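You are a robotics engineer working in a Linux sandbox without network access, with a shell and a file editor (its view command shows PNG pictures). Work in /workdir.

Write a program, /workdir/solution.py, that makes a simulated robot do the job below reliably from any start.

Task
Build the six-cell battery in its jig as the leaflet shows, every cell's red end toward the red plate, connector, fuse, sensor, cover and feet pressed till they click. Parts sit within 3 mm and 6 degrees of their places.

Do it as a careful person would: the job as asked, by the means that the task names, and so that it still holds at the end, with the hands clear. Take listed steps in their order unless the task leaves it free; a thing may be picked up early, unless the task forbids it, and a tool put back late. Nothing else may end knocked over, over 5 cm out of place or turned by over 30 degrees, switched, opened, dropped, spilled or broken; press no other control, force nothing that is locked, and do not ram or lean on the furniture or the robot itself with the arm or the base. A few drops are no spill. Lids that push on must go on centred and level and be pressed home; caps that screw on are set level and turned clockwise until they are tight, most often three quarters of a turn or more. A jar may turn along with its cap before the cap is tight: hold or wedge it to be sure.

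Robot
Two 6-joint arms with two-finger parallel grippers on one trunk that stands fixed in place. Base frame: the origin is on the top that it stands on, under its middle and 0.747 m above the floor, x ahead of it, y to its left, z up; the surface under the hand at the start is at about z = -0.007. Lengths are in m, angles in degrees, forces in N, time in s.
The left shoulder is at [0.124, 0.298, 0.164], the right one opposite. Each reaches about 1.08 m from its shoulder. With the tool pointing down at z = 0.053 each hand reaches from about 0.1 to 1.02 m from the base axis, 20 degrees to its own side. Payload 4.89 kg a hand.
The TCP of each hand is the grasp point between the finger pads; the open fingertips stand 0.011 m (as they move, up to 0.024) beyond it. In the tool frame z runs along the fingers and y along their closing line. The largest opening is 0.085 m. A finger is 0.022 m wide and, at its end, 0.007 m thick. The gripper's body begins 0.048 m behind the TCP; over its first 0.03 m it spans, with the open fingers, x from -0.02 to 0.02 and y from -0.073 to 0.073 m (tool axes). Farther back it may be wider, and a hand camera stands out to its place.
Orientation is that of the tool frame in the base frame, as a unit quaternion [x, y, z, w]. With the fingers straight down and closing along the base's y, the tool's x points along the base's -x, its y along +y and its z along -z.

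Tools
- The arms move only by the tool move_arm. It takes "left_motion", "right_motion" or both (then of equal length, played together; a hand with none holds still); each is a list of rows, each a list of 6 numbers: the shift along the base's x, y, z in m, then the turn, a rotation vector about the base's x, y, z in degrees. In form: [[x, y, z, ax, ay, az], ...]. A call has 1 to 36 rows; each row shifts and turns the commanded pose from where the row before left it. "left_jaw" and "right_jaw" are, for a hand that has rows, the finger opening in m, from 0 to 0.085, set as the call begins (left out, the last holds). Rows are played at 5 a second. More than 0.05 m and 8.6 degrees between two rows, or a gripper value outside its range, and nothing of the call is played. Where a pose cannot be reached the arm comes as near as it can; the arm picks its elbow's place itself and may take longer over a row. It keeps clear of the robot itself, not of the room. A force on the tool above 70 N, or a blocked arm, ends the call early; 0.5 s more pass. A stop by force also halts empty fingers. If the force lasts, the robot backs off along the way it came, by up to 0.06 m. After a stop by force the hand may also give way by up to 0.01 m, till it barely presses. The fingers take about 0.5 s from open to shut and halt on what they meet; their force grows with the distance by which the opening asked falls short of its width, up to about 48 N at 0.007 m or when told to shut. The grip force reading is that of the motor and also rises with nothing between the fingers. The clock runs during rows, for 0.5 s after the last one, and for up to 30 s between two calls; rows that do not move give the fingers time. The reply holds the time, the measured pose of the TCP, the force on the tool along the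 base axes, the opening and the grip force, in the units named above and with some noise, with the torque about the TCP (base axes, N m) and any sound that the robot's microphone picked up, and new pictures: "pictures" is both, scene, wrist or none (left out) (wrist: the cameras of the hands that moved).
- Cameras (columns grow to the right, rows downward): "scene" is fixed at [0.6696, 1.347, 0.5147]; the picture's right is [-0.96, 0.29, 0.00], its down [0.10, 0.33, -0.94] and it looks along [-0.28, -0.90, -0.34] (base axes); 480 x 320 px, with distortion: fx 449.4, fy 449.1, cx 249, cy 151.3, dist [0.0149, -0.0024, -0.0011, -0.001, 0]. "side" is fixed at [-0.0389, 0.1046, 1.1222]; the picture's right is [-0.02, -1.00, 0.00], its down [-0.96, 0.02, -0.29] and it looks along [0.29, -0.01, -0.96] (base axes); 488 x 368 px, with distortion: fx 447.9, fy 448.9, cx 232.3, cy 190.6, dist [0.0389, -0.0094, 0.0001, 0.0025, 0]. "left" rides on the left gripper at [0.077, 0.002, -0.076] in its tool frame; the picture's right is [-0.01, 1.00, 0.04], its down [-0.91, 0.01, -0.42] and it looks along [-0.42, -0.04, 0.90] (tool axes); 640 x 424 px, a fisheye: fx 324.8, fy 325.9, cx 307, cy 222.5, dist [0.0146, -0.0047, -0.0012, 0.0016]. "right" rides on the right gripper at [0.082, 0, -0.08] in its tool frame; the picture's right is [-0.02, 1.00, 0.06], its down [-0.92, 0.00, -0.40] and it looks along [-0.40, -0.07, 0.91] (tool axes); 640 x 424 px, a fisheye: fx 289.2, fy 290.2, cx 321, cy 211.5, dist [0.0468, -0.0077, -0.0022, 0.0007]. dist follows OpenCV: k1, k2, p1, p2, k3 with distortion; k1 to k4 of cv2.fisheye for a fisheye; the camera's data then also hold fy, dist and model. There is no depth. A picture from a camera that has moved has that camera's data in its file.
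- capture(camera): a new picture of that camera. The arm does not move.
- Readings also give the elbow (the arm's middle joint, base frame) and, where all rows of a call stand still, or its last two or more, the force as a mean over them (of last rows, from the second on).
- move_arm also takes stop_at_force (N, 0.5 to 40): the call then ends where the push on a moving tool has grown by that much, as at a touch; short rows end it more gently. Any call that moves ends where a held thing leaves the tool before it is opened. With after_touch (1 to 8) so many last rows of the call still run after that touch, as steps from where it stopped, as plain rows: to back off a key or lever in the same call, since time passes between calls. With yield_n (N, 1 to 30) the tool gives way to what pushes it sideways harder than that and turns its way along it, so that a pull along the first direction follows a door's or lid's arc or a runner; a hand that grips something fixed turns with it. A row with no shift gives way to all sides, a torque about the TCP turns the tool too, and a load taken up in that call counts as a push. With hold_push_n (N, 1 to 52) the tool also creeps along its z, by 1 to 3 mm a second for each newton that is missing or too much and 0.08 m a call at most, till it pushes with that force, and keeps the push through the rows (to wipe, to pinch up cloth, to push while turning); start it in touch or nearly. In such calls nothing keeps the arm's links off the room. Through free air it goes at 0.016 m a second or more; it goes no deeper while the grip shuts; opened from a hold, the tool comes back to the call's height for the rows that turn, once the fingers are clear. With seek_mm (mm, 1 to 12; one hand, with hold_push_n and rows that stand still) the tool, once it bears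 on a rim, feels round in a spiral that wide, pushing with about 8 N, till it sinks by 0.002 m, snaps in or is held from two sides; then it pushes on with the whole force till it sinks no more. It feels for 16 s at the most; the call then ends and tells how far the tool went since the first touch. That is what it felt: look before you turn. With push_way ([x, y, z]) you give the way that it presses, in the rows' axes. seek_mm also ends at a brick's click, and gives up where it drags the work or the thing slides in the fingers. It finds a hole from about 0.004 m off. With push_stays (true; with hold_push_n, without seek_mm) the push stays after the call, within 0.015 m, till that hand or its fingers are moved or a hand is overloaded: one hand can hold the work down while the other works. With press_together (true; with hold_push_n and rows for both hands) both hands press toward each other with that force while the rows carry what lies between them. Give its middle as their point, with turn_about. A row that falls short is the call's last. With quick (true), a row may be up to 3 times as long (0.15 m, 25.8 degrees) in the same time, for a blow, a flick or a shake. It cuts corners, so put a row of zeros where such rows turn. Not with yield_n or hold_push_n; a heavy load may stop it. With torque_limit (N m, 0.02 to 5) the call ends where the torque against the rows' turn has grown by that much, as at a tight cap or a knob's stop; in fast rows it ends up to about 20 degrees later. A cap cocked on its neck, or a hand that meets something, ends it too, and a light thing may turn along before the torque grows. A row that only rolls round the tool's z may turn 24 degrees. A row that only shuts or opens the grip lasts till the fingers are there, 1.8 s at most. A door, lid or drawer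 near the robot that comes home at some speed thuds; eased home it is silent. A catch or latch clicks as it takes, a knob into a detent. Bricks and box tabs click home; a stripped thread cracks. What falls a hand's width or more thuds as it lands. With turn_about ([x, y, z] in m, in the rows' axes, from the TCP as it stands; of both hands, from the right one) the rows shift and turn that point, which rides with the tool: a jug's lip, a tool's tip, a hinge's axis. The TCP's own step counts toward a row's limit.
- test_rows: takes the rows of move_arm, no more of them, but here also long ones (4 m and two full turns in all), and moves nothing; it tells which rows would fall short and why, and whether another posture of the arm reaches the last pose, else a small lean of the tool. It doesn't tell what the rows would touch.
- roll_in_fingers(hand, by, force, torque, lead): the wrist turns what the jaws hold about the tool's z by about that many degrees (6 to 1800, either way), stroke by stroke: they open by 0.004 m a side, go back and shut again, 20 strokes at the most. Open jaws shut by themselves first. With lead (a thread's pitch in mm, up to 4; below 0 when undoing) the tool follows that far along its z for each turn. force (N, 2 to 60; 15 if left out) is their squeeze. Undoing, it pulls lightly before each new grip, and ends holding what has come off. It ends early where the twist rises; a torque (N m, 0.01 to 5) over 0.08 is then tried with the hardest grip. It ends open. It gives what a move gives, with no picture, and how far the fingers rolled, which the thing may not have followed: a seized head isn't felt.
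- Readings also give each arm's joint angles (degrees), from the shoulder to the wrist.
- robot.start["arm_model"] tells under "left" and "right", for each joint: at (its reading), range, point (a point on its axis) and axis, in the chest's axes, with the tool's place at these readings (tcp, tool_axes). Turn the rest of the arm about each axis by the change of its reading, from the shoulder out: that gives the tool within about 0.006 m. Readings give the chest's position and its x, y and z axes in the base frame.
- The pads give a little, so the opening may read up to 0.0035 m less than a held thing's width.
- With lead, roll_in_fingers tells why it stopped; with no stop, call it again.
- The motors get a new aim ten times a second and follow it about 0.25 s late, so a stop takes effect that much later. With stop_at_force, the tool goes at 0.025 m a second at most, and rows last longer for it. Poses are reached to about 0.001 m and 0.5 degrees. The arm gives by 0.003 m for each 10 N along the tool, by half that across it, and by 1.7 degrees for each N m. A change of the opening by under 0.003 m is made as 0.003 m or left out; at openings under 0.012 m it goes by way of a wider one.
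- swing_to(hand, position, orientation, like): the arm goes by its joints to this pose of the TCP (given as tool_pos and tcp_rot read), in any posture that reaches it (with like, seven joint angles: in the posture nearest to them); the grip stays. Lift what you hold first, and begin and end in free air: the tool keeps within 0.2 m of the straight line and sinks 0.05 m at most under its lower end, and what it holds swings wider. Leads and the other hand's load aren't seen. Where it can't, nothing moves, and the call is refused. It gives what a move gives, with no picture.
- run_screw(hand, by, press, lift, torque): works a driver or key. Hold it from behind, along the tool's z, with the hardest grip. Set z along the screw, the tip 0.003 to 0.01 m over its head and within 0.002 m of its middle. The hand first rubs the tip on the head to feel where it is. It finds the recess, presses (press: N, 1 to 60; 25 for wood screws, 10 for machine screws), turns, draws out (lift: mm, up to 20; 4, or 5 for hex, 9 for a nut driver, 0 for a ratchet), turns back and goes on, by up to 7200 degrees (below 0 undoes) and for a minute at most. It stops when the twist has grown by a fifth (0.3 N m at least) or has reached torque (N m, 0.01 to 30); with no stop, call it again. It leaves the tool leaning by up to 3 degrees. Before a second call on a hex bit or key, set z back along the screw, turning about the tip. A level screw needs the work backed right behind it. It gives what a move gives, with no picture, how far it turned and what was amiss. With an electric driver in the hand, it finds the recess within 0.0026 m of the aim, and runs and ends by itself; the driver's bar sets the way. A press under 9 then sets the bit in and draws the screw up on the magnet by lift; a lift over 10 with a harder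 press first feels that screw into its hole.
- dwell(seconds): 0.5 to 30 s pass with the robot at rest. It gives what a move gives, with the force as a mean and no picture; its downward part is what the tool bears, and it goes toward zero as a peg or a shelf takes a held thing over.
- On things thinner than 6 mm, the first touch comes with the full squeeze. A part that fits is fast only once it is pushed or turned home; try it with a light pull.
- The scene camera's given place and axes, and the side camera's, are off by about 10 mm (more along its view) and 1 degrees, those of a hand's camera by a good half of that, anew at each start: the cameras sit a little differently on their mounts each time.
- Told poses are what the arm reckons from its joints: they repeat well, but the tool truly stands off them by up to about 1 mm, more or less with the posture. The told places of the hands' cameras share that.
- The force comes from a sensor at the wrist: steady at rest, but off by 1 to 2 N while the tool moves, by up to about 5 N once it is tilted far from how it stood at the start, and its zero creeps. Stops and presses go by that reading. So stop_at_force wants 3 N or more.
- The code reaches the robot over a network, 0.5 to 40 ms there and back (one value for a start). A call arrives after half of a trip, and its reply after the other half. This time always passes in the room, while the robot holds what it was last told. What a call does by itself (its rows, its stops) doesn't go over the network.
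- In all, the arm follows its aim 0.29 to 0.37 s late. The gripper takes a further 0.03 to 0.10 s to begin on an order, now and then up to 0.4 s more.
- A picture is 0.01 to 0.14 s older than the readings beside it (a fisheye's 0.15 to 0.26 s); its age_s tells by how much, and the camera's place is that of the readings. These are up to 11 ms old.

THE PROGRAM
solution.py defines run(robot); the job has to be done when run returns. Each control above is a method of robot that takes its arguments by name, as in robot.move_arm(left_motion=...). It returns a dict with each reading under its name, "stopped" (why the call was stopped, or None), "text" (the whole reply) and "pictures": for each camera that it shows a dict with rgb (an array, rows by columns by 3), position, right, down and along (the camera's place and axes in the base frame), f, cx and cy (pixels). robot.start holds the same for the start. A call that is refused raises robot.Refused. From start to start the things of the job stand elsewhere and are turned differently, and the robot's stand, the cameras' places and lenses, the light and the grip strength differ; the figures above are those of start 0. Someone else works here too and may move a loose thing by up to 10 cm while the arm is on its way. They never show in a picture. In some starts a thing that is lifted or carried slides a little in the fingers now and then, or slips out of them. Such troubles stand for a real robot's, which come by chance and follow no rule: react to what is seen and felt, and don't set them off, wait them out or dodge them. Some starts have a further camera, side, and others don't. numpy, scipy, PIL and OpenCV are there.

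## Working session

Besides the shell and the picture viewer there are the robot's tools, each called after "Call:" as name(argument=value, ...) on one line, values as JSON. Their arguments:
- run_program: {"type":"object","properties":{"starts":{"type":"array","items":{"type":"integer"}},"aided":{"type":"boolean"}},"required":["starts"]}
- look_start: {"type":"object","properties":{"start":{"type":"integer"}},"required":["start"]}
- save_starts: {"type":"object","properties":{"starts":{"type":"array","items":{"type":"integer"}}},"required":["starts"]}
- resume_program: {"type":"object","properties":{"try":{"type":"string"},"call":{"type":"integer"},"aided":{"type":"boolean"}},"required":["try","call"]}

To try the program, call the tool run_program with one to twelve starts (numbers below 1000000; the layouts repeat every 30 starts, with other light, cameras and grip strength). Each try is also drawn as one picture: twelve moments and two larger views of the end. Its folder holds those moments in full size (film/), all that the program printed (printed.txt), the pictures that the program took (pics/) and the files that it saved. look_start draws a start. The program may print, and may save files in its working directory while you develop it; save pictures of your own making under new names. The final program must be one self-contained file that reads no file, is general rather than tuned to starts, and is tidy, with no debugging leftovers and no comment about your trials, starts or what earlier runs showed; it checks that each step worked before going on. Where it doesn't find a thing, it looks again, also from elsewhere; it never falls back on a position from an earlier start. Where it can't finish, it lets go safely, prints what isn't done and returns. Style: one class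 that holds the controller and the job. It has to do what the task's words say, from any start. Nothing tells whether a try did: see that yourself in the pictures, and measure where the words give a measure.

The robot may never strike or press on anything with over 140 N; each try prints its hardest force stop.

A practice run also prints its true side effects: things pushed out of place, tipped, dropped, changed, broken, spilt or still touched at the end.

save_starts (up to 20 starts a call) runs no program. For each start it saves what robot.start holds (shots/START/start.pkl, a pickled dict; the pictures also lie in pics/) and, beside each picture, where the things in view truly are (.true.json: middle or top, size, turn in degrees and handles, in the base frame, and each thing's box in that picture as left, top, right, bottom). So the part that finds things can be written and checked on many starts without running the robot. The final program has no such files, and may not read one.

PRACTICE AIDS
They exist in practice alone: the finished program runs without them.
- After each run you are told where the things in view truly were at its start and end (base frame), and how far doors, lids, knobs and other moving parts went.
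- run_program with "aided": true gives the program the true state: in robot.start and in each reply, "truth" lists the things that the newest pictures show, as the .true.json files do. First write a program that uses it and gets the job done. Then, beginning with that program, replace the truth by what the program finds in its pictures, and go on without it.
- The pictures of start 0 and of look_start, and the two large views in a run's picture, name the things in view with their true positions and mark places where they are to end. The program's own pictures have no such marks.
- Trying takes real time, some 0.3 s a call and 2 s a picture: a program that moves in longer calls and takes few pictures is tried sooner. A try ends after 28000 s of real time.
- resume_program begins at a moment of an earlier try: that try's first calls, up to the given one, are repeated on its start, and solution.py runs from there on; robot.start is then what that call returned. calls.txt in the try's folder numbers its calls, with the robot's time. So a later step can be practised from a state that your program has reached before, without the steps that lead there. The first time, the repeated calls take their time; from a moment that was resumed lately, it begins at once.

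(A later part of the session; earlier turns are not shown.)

```bash
cd /workdir && ls && wc -l src/* && cat mk.sh
```

```text
__pycache__
all_src.py
cal.pkl
cal0.npy
cal2.pkl
cal3.pkl
cases
cs.py
dev.py
e1.py
ed.py
ev.py
fin.py
fl.py
good_runs.txt
jig0.npy
layouts.pkl
leaf
leaf.py
lf.sh
lg.sh
mk.sh
mkcases.py
mkinlay.py
mkload.py
mkplates.py
mkratio.py
mkref.py
mont.py
old
par.sh
pics
probes
rep.sh
runs
rv.py
sc.py
shell0.npy
shots
show.py
sl.py
solution.py
src
start0
sv.py
t1.py
t2.py
t3.py
t_bench.py
t_cand.py
t_clear.py
t_clear2.py
t_dg.py
t_ex.py
t_far.py
t_find.py
t_fp.py
t_hook.py
t_inlay.py
t_kind.py
t_lb.py
t_lc.py
t_leaf.py
t_let.py
t_let2.py
t_let3.py
t_lf.py
t_lo.py
t_load.py
t_lv.py
t_m119.py
t_marg.py
t_mem.py
t_moves.py
t_plan.py
t_plates.py
t_proud.py
t_ratio.py
t_ref.py
t_rel.py
t_route.py
t_sj.py
t_slip.py
t_snap.py
t_sp.py
t_stack.py
t_start.py
t_stock.py
t_stress.py
t_sup.py
t_touch.py
tail.py
truth.py
v
vw.py
   239 src/a_kin.py
   184 src/b_shape.py
   154 src/c_parts.py
   286 src/d_vis.py
   282 src/e_robot.py
   216 src/f_bench.py
   249 src/g_find.py
   151 src/h_plan.py
   375 src/i_job.py
  2136 total
#!/bin/bash
# mk.sh [try call [probe.py]] : dev solution (src + tail); mk.sh final : plain
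cd /workdir
if [ "$1" = final ]; then cat src/*.py > solution.py; else
R=None; [ -n "$1" ] && [ "$1" != - ] && R="('$1', $2)"
(cat src/*.py; echo "RESUME = $R"; cat tail.py $3) > solution.py; fi
python -m py_compile solution.py && wc -l solution.py
```

```bash
cd /workdir && cat src/a_kin.py src/b_shape.py
```

```text
"""Builds the six-cell battery in its jig with a two-armed robot.

The hand cameras are calibrated on the jig, the bench is surveyed, and every
part is located by fitting its edge model to close pictures.  Parts that can't
go straight to their seats are first moved, turned or stood up on a free spot.
Lengths are in metres and angles in degrees; part drawings are in millimetres.
"""
import contextlib
import itertools
import re
from types import SimpleNamespace as Record

import cv2
import numpy as np
from scipy import ndimage
from scipy.optimize import linear_sum_assignment
from scipy.spatial import ConvexHull
from scipy.spatial.transform import Rotation

# ---------------------------------------------------------------- geometry

MM = 0.001
EX, EY, EZ = np.eye(3)
DOWN = np.diag([-1.0, 1.0, -1.0])
CORNERS = np.array(list(itertools.product((-1.0, 1.0), repeat=3)))


def turn(axis, degrees=1.0):
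    return Rotation.from_rotvec(np.radians(degrees) * np.asarray(axis, float)).as_matrix()


def turn_between(first, second):
    """The rotation vector, in degrees, that takes one pose's axes to another's."""
    return Rotation.from_matrix(second[:3, :3] @ first[:3, :3].T).as_rotvec(degrees=True)


def pose(place=(0, 0, 0), axes=np.eye(3)):
    """A 4 x 4 pose, or a stack of them."""
    result = np.zeros(np.broadcast_shapes(np.shape(place)[:-1], np.shape(axes)[:-2]) + (4, 4))
    result[..., :3, :3], result[..., :3, 3], result[..., 3, 3] = axes, place, 1
    return result


def inverse(frame):
    return np.linalg.inv(frame)


def shifted(frame, shift):
    return pose(frame[..., :3, 3] + shift, frame[..., :3, :3])


def nudged(frame, step):
    """The pose shifted by step[:3] mm and turned about its origin by step[3:6] degrees."""
    return pose(frame[..., :3, 3] + step[..., :3] * MM, turn(step[..., 3:6]) @ frame[..., :3, :3])


def step_between(first, second):
    return np.r_[(second - first)[:3, 3] / MM, turn_between(first, second)]


def scaled(frame, factor):
    return frame * [factor, factor, factor, 1]


def placed(frame, points):
    origin = frame[:3, 3] if frame.ndim == 2 else frame[..., None, :3, 3]
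    return np.asarray(points) @ np.swapaxes(frame[..., :3, :3], -1, -2) + origin


def unit(vector):
    return vector / (np.linalg.norm(vector, axis=-1, keepdims=True) + 1e-12)


def dot(first, second):
    return (first * second).sum(-1)


def heading(vector):
    return np.degrees(np.arctan2(vector[..., 1], vector[..., 0]))


def wrapped(degrees):
    return (degrees + 180) % 360 - 180


def segment_gap(a0, a1, b0, b1):
    """The distance between segments a and b."""
    u, v, w = a1 - a0, b1 - b0, a0 - b0
    uu, uv, vv, uw, vw = dot(u, u) + 1e-12, dot(u, v), dot(v, v) + 1e-12, dot(u, w), dot(v, w)
    s = np.clip((uv * vw - vv * uw) / (uu * vv - uv * uv + 1e-15), 0, 1)
    t = np.clip((uv * s + vw) / vv, 0, 1)
    s = np.clip((uv * t - uw) / uu, 0, 1)
    return np.linalg.norm(w + u * s[..., None] - v * t[..., None], axis=-1)


def box_gap(points, frame, half):
    """The signed distance of points from a box."""
    excess = np.abs((points - frame[:3, 3]) @ frame[:3, :3]) - half
    return np.linalg.norm(np.maximum(excess, 0), axis=-1) + np.minimum(excess.max(-1), 0)


# ---------------------------------------------------------------- the arms

SIDE = {"left": 1.0, "right": -1.0}
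OTHER = {"left": "right", "right": "left"}
BASE = {hand: np.array([0.06, 0.42 * side, 0.1638]) for hand, side in SIDE.items()}
UPPER_ARM, FOREARM, WRIST_OFFSET, WRIST_LINK, TOOL_LENGTH = 0.425, 0.392, 0.134, 0.1, 0.242
JOINT_LOW = np.array([-165, -90, 14, -60, 22, -171])
JOINT_HIGH = np.array([165, 108, 161, 268, 158, 171])
LINK_RADII = np.array([0.074, 0.063, 0.041, 0.06, 0.035, 0.041, 0.036, 0.038, 0.014, 0.007, 0.006, 0.006])
LINK_BULK = np.array([0.079, 0.065, 0.05, 0.06, 0.045, 0.048, 0.048, 0.045, 0.022, 0.03, 0.013, 0.013])
POST = np.array([[[[0, 0, -0.05], [0, 0, 0.034]], [[0.052, 0, 0.098], [-0.09, 0, 0.098]], [[0, 0, 0.094], [-0.158, 0, 0.8]]]])
POST_RADII, POST_BULK = np.array([0.031, 0.005, 0.0]), np.array([0.057, 0.031, 0.025])
SELF_MARGIN, ARMS_APART = 0.025, 0.065
PARK_JOINTS = [(pan, -24, 78, 54, 90, 0) for pan in (0, -30, -65, 35, -100, 70)]
EASY_JOINTS = np.array([0, 5, 112, 117, 90, 0])
ROW_UNITS = np.array([MM, MM, MM, 1, 1, 1])
WIDEST = 0.085
PAD_WIDTH, PAD_THICKNESS, PAD_LENGTH = 0.022, 0.0075, 0.0375


def tip_reach(opening):
    """How far the fingertips stand beyond the TCP."""
    return np.interp(opening, (0, 0.008, 0.018, 0.026, 0.035, 0.045, 0.055, 0.063, 0.07, 0.078, 0.0853),
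                     (0.0241, 0.0243, 0.0242, 0.0238, 0.023, 0.0217, 0.0198, 0.0179, 0.0159, 0.0132, 0.0104))


def arm_state(hand, tools, opening=WIDEST):
    """Joint angles and link segments of an arm, elbow up, for a stack of tool poses."""
    tools = np.asarray(tools).reshape(-1, 4, 4)
    side, base = SIDE[hand], BASE[hand]
    x, y, z, tcp = (tools[:, :3, k] for k in range(4))
    wrist3 = tcp - TOOL_LENGTH * z
    radius = np.maximum(np.linalg.norm((wrist3 - base)[:, :2], axis=1), WRIST_OFFSET)
    pan = np.radians(heading(wrist3 - base)) + side * np.arcsin(WRIST_OFFSET / radius)
    ahead = np.stack([np.cos(pan), np.sin(pan), 0 * pan], 1)
    inward = side * np.cross(ahead, EZ)
    pitch = np.arctan2(-dot(z, ahead), -z[:, 2])
    link = ahead * np.cos(pitch)[:, None] - EZ * np.sin(pitch)[:, None]
    wrist2 = wrist3 - WRIST_LINK * link
    out, up = dot(wrist2 - base, ahead), (wrist2 - base)[:, 2]
    bend = np.arccos(np.clip((out ** 2 + up ** 2 - UPPER_ARM ** 2 - FOREARM ** 2) / (2 * UPPER_ARM * FOREARM), -1, 1))
    lift = np.arctan2(out, up) - np.arctan2(FOREARM * np.sin(bend), UPPER_ARM + FOREARM * np.cos(bend))
    swing = np.arccos(np.clip(dot(z, inward), -1, 1))
    roll = np.arctan2(side * dot(np.cross(link, x), z), -dot(link, x))
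    joints = np.degrees(np.stack([-side * pan, lift, bend, lift + bend - pitch, swing, roll], 1))
    root = np.broadcast_to(base, tcp.shape)
    elbow = root + UPPER_ARM * (ahead * np.sin(lift)[:, None] + EZ * np.cos(lift)[:, None])
    spread = (opening / 2 + 0.002) * y
    knuckles = (0.049 + 0.1 * opening) * y
    tip = tcp + (tip_reach(opening) - 0.008) * z
    links = [(root - 0.16 * EZ, root + 0.02 * EZ),
             (root + 0.038 * inward, root + 0.158 * inward),
             (root + 0.138 * inward, elbow + 0.138 * inward),
             (elbow + 0.027 * inward, elbow + 0.147 * inward),
             (elbow + 0.007 * inward, wrist2 - 0.127 * inward),
             (wrist2 - 0.147 * inward, wrist2 - 0.007 * inward),
             (wrist2 - 0.02 * link, wrist3),
             (wrist3 - 0.02 * z, tcp - 0.09 * z),
             (tcp - 0.057 * z - knuckles, tcp - 0.057 * z + knuckles),
             (tcp - 0.1 * z + 0.04 * x, tcp - 0.098 * z + 0.082 * x),
             (tcp - 0.03 * z + spread, tip + spread),
             (tcp - 0.03 * z - spread, tip - spread)]
    return joints, np.array(links).transpose(2, 0, 1, 3)


def tool_poses(hand, joints):
    """The tool poses for a stack of joint angles."""
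    side = SIDE[hand]
    pan, lift, bend, wrist, swing, roll = np.radians(joints).T[..., None]
    ahead = EX * np.cos(pan) - side * EY * np.sin(pan)
    inward, pitch = side * np.cross(ahead, EZ), lift + bend - wrist
    link = ahead * np.cos(pitch) - EZ * np.sin(pitch)
    z = inward * np.cos(swing) - np.sin(swing) * (ahead * np.sin(pitch) + EZ * np.cos(pitch))
    x = side * np.sin(roll) * np.cross(z, link) - link * np.cos(roll)
    place = (BASE[hand] + ahead * (UPPER_ARM * np.sin(lift) + FOREARM * np.sin(lift + bend))
             + EZ * (UPPER_ARM * np.cos(lift) + FOREARM * np.cos(lift + bend))
             + WRIST_OFFSET * inward + WRIST_LINK * link + TOOL_LENGTH * z)
    return pose(place, np.stack([x, np.cross(z, x), z], -1))


def link_gaps(links, radii, others, other_radii):
    """The gaps between each of a stack of arms' links and each of some other links."""
    gaps = segment_gap(links[:, :, None, 0], links[:, :, None, 1], others[:, None, :, 0], others[:, None, :, 1])
    return gaps - radii[:, None] - other_radii


def arm_gap(hand, tools, other_tools, opening=WIDEST):
    radii = LINK_RADII + 0.015 * np.isin(np.arange(12), (1, 2, 3))
    return link_gaps(arm_state(hand, tools, opening)[1][:, 2:], radii[2:], arm_state(OTHER[hand], other_tools)[1], radii).min((1, 2))


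def posture_gap(hand, tools, other_tools):
    """How far apart, in degrees of the big joints, an arm's postures for tool poses are."""
    return np.abs((arm_state(hand, tools)[0][:, None] - arm_state(hand, other_tools)[0]) * (1, 1, 1, 0.4, 0.4, 0.15)).max(-1)


def robot_clearance(hand, tools, other_tools, opening=WIDEST):
    """For each tool pose, the room left to the robot's own parts; negative out of reach."""
    joints, links = arm_state(hand, tools, opening)
    gap = np.min([link_gaps(links[:, 5:], LINK_RADII[5:], links[:, :3], LINK_RADII[:3]).min((1, 2)),
                  link_gaps(links[:, 3:], LINK_RADII[3:], POST, POST_RADII).min((1, 2)), arm_gap(hand, tools, other_tools, opening)], 0)
    return np.where(((joints > JOINT_LOW) & (joints < JOINT_HIGH)).all(1), gap - SELF_MARGIN, -1.0)


def robot_balls(hand, tool, other_tool):
    """Middles and radii of balls that fill what a hand's camera may see of the post and the arms."""
    links = np.vstack([POST[0], arm_state(hand, tool)[1][0, :6], arm_state(OTHER[hand], other_tool)[1][0]])
    return np.linspace(links[:, 0], links[:, 1], 12).reshape(-1, 3), np.tile(np.r_[POST_BULK, LINK_BULK[:6], LINK_BULK], 12)


def rows_through(start, targets):
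    """The rows, rounded as the robot rounds them, that lead through poses; and the poses before and after each."""
    rows, poses = [], [start]
    for target in targets:
        count = max(np.linalg.norm((target - poses[-1])[:3, 3]) / 0.045, np.linalg.norm(turn_between(poses[-1], target)) / 8, 1)
        for left in range(int(np.ceil(count)), 0, -1):
            step = (step_between(poses[-1], target) / left).round(1)
            rows.append((step * ROW_UNITS).tolist())
            poses.append(nudged(poses[-1], step))
    return rows, np.array(poses)


def between(poses):
    """The poses a third and two thirds of the way from each pose to the next."""
    steps = np.array([step_between(first, second) for first, second in zip(poses, poses[1:])])
    return np.concatenate([nudged(poses[:-1], share * steps) for share in (1 / 3, 2 / 3)])


def arc(hand, start, goal):
    """Tool poses, about a row apart, along which the joints turn evenly and the height changes evenly."""
    ends = arm_state(hand, [start, goal])[0]
    path = tool_poses(hand, np.linspace(*ends, 40))
    twists = np.degrees(Rotation.from_matrix(path[1:, :3, :3] @ path[:-1, :3, :3].transpose(0, 2, 1)).magnitude())
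    effort = np.r_[0, np.maximum(np.linalg.norm(np.diff(path[:, :3, 3], axis=0), axis=1) / 0.043, twists / 7.8).cumsum()]
    shares = np.interp(np.linspace(0, effort[-1], int(effort[-1]) + 2), effort, np.linspace(0, 1, 40))[1:-1]
    path = tool_poses(hand, ends[0] + shares[:, None] * (ends[1] - ends[0]))
    path[:, 2, 3] = start[2, 3] + shares * (goal[2, 3] - start[2, 3])
    return np.concatenate([path, [goal]])


# ---------------------------------------------------------------- solid models

MAP_CORNER, MAP_SHAPE = np.array([-0.3, -1.0]), (2000, 1300)


def block(xs, ys, zs, bevel=0.0):
    """The corners of a box, bevelled round its bottom; a bare number spans both ways."""
    xs, ys = (np.array(span if np.ndim(span) else (-span, span), float) for span in (xs, ys))
    inset = np.array([bevel, -bevel]) / 2
    return np.array(list(itertools.product(xs, ys, (zs[0] + bevel, zs[1])))
                    + list(itertools.product(xs + inset, ys + inset, zs[:1])))


def drum(rings, along=2, sides=24):
    """The corners of a round solid, from the (place, radius) of its rings."""
    angles = np.arange(sides) * 2 * np.pi / sides
    points = [(radius * np.cos(a), radius * np.sin(a), place) for place, radius in rings for a in angles]
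    return np.roll(points, along - 2, axis=1)


def outline(xs, ys, z):
    return np.array([(xs[i], ys[k], z) for i, k in ((0, 0), (1, 0), (1, 1), (0, 1), (0, 0))])


def lattice(xs, ys, zs, step):
    """Evenly spread points over three spans; a bare number is a single place."""
    lines = [np.linspace(*span, int(abs(span[1] - span[0]) / step) + 2) if np.ndim(span) else [span] for span in (xs, ys, zs)]
    return np.array(list(itertools.product(*lines)), float)


def inside(planes, points):
    return (points @ planes[:, :3].T + planes[:, 3]).max(-1) < 0


def build_model(solids, marks=(), prints=(), scale=1.0, piece=4.0, faces=(np.eye(3),), origin=(0, 0, 0)):
    """Edge pieces and coloured surface points of a union of convex (colour, corners) solids.

    Marks are lines, and prints are (colour, outline) rectangles, drawn as on a top face
    and then turned onto each of the faces.  Only the first and the last colour are looked for.
    """
    hulls = [ConvexHull(corners) for _, corners in solids]
    planes = [np.unique(hull.equations.round(7), axis=0) for hull in hulls]
    patch = sum(hull.area for hull in hulls) / 160
    palette = solids[0][0], (prints or solids)[-1][0]
    pieces, samples = [], []
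    chance = np.random.default_rng(0)

    def cut(start, end, fewest):
        count = max(int(np.linalg.norm(end - start) / piece + 0.6), fewest)
        return [(start + (end - start) * (k + 0.5) / count, (end - start) / count) for k in range(count)]

    for index, ((colour, corners), hull) in enumerate(zip(solids, hulls)):
        others = [(solids[k][0], planes[k]) for k in range(len(solids)) if k != index]
        for face, neighbours in enumerate(hull.neighbors):
            for k, neighbour in enumerate(neighbours):
                first, second = hull.equations[[face, neighbour], :3]
                if neighbour < face or first @ second > 0.9999:
                    continue
                beside = 0.02 * unit(np.array([first - second, second - first])) + 0.002 * unit(first + second)
                for middle, span in cut(*corners[np.delete(hull.simplices[face], k)], 0):
                    buried = any(inside(other, np.vstack([middle + beside, middle + 0.02 * unit(first + second)])).all()
                                 or (name == colour and inside(other, middle + beside).any()) for name, other in others)
                    if not buried:
                        pieces.append((middle, span, first, second))
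        triangles = corners[hull.simplices]
        areas = np.linalg.norm(np.cross(triangles[:, 1] - triangles[:, 0], triangles[:, 2] - triangles[:, 0]), axis=1) / 2
        for face in np.searchsorted(areas.cumsum(), np.arange(patch / 2, 0.999 * hull.area, patch)):
            point, normal = chance.dirichlet((1.3, 1.3, 1.3)) @ triangles[face], hull.equations[face, :3]
            printed = [name for name, rim in prints if normal[2] > 0.9 and (rim[0] < point)[:2].all() and (point < rim[2])[:2].all()]
            if colour in palette and not any(inside(other, point + 0.02 * normal) for _, other in others):
                samples.append(((printed + [colour])[0], point, normal))
    for line, face in itertools.product(list(marks) + [rim for _, rim in prints], faces):
        for start, end in zip(line, line[1:]):
            pieces += [(face @ middle, face @ span, face @ EZ, face @ EZ) for middle, span in cut(start, end, 1)]
    size = scale * MM
    middles, spans, firsts, seconds = map(np.array, zip(*pieces))
    colours, points, normals = map(np.array, zip(*samples))
    bodies = [(corners - origin) * size for _, corners in solids]
    bend = dot(firsts, seconds)
    return Record(middles=(middles - origin) * size, spans=spans * size, firsts=firsts, seconds=seconds,
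                  smooth=(bend > 0.85) & (bend < 0.9999), colours=palette,
                  tones=(colours != solids[0][0]).astype(int), points=(points - origin) * size,
                  normals=normals, patch=patch, bodies=bodies, corners=np.vstack(bodies), half=np.vstack(bodies).max(0),
                  planes=[np.c_[each[:, :3], (each[:, 3] + each[:, :3] @ origin) * size] for each in planes])


def with_edges(model, keep):
    return altered(model, **{name: vars(model)[name][keep] for name in ("middles", "spans", "firsts", "seconds", "smooth")})


def stamp(relief, model, frame):
    """Raises a height map, with one cell to the millimetre, to the top of a model."""
    for corners, planes in zip(model.bodies, model.planes):
        cells = (placed(frame, corners)[:, :2] - MAP_CORNER) / MM
        (x0, y0), (x1, y1) = np.clip([cells.min(0), cells.max(0) + 2], 0, MAP_SHAPE[::-1]).astype(int)
        xs, ys = np.arange(x0, x1) * MM + MAP_CORNER[0], np.arange(y0, y1)[:, None] * MM + MAP_CORNER[1]
        top, bottom = np.inf, -np.inf
        for a, b, rise, offset in planes @ inverse(frame):
            heights = -(a * xs + b * ys + offset) / (rise if abs(rise) > 1e-6 else 1e-6)
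            top, bottom = (np.minimum(top, heights), bottom) if rise >= -1e-6 else (top, np.maximum(bottom, heights))
        relief[y0:y1, x0:x1] = np.maximum(relief[y0:y1, x0:x1], np.where(top > bottom, top, -1))


def under(chart, points):
    """The values of a map of the bench under points."""
    cells = np.clip((points[..., :2] - MAP_CORNER) / MM + 0.5, 0, np.array(MAP_SHAPE[::-1]) - 1).astype(int)
    return chart[cells[..., 1], cells[..., 0]]


def widened(chart, reach):
    """The largest value within so many cells."""
    return cv2.dilate(chart, cv2.getStructuringElement(cv2.MORPH_ELLIPSE, (2 * reach + 1,) * 2))


def gripper_solids(opening):
    """Pads, fingers, linkage and palm in the tool frame, in millimetres."""
    gap, tip = opening / 2 / MM, tip_reach(opening) / MM
    pad = block(11, (gap, gap + PAD_THICKNESS / MM), (tip - PAD_LENGTH / MM, tip))
    finger = np.vstack([block(7, (gap + 7, gap + 11.5), (tip - 8, tip - 7)), block(8, (gap + 7, gap + 15), (tip - 39, tip - 38))])
    linkage = np.vstack([block(15, (gap + 2, gap + 22), (tip - 40, tip - 38.5)), block(20, (0, 0.4 * gap + 57), (-75, tip - 62))])
    return [("black", corners * [1, side, 1]) for side in (1, -1) for corners in (pad, finger, linkage)] + [
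        ("black", block(38, 45, (-100, -66)))]


def pad_model():
    """The lines that the hand camera sees on the pads of the open fingers."""
    lines = [np.roll(outline((44.22, 49.38), (-26.61, 7.78), 11), 1, axis=1),
             np.array([(8, 42.82, 11.01), (-11.03, 42.82, 11.01), (-11.03, 42.82, -20)])]
    face = turn(EY, 90)
    return build_model(gripper_solids(WIDEST)[-1:], [(line * [1, side, 1]) @ face for line in lines for side in (1, -1)], faces=[face])


def overlap(first, second, share=0.4, margin=2 * MM):
    """Whether that share of one of two parts would lie in the room that the other takes up."""
    return any(np.mean(box_gap(placed(a.frame, a.kind.model.points), b.frame, b.kind.model.half) < margin) > share
               for a, b in ((first, second), (second, first)))


def gripper_points(*openings):
    """Points, in the tool frame, on whatever of the gripper and its camera may meet the bench first."""
    points = [lattice((-38, 38), (-45, 45), -66, 20), lattice(88, (-18, 18), (-104, -80), 13)]
    for opening in openings:
        gap, tip = opening / 2 / MM, tip_reach(opening) / MM
        finger = np.vstack([lattice((-11, 11), (gap, gap + 7.5), tip, 4.5), lattice((-11, 11), (gap + 1, gap + 11), tip - 7, 8),
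                            lattice((-11, 11), (gap + 1, gap + 12), tip - 18, 12), lattice((-15, 15), (gap + 2, gap + 22), tip - 38, 16),
                            lattice((-20, 20), 0.4 * gap + 57, tip - 62, 21)])
        points += [finger, finger * [1, -1, 1]]
    return np.vstack(points) * MM


def fingertip_poses(spots, axes):
    """Tool poses with those axes in which the lowest part of the shut fingers lies at the spots."""
    corners = -np.sign(axes[:, 2].round(2)) * (PAD_WIDTH / 2, PAD_THICKNESS, tip_reach(0))
    return pose(spots - (axes @ corners[..., None])[..., 0], axes)


def grasp_set(grips):
    """Tool poses in a part's frame, with their widths and merits; a group shares one orientation."""
    found = []
    leans = [0, 180] + [side * lean for side in (1, -1) for lean in (15, 30, 37, 45, 60, 75, 90, 105, 120, 135, 150)]
    for group, ((across, width, length, span, liking), flip, lean) in enumerate(itertools.product(grips, (0, 180), leans)):
        axes = across @ turn(EY, lean) @ turn(EZ, flip) @ DOWN
        face = lattice((-length, length), 0, span, 0.7 * MM) @ across.T
        sideways, _, depth = (face @ axes).T
        wanted = min(min(2 * length, PAD_WIDTH) * np.ptp(span) * 0.75, 130 * MM * MM)
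        for offset in MM * np.array([0, -2, 2, -4, 4, -6, 6, -8, 8, -10, 10, -13, 13, -20, 20, -33, 33, -45, 45]):
            strip = np.abs(sideways - offset) < PAD_WIDTH / 2 - MM
            for bite in MM * np.r_[3, 4, 4.6, 5.3, 6:10, 10.5:17:1.5] if strip.any() and abs(offset) < 1.5 * np.abs(sideways).max() else ():
                tip = depth[strip].min() + bite
                touched = strip & (depth < tip)
                share = touched.mean() * 2 * length * np.ptp(span) / wanted
                if share > 0.15 and (bite > 0.0045 or lean % 90 == 0):
                    merit = (liking + min(share, 1) ** 0.5 - 20 * abs(sideways[touched].mean() - offset)
                             - 12 * np.linalg.norm(face[touched, :2].mean(0)))
                    found.append((pose(axes @ (offset, 0, tip - tip_reach(width)), axes), width, merit, group))
    return Record(**dict(zip(("frames", "widths", "merits", "groups"), map(np.array, zip(*found)))))


def headroom(relief, tools, points):
    """For each tool pose, how far the lowest of its points stays above a height map."""
    points = placed(tools, points)
    return (points[..., 2] - under(relief, points)).min(-1)
```

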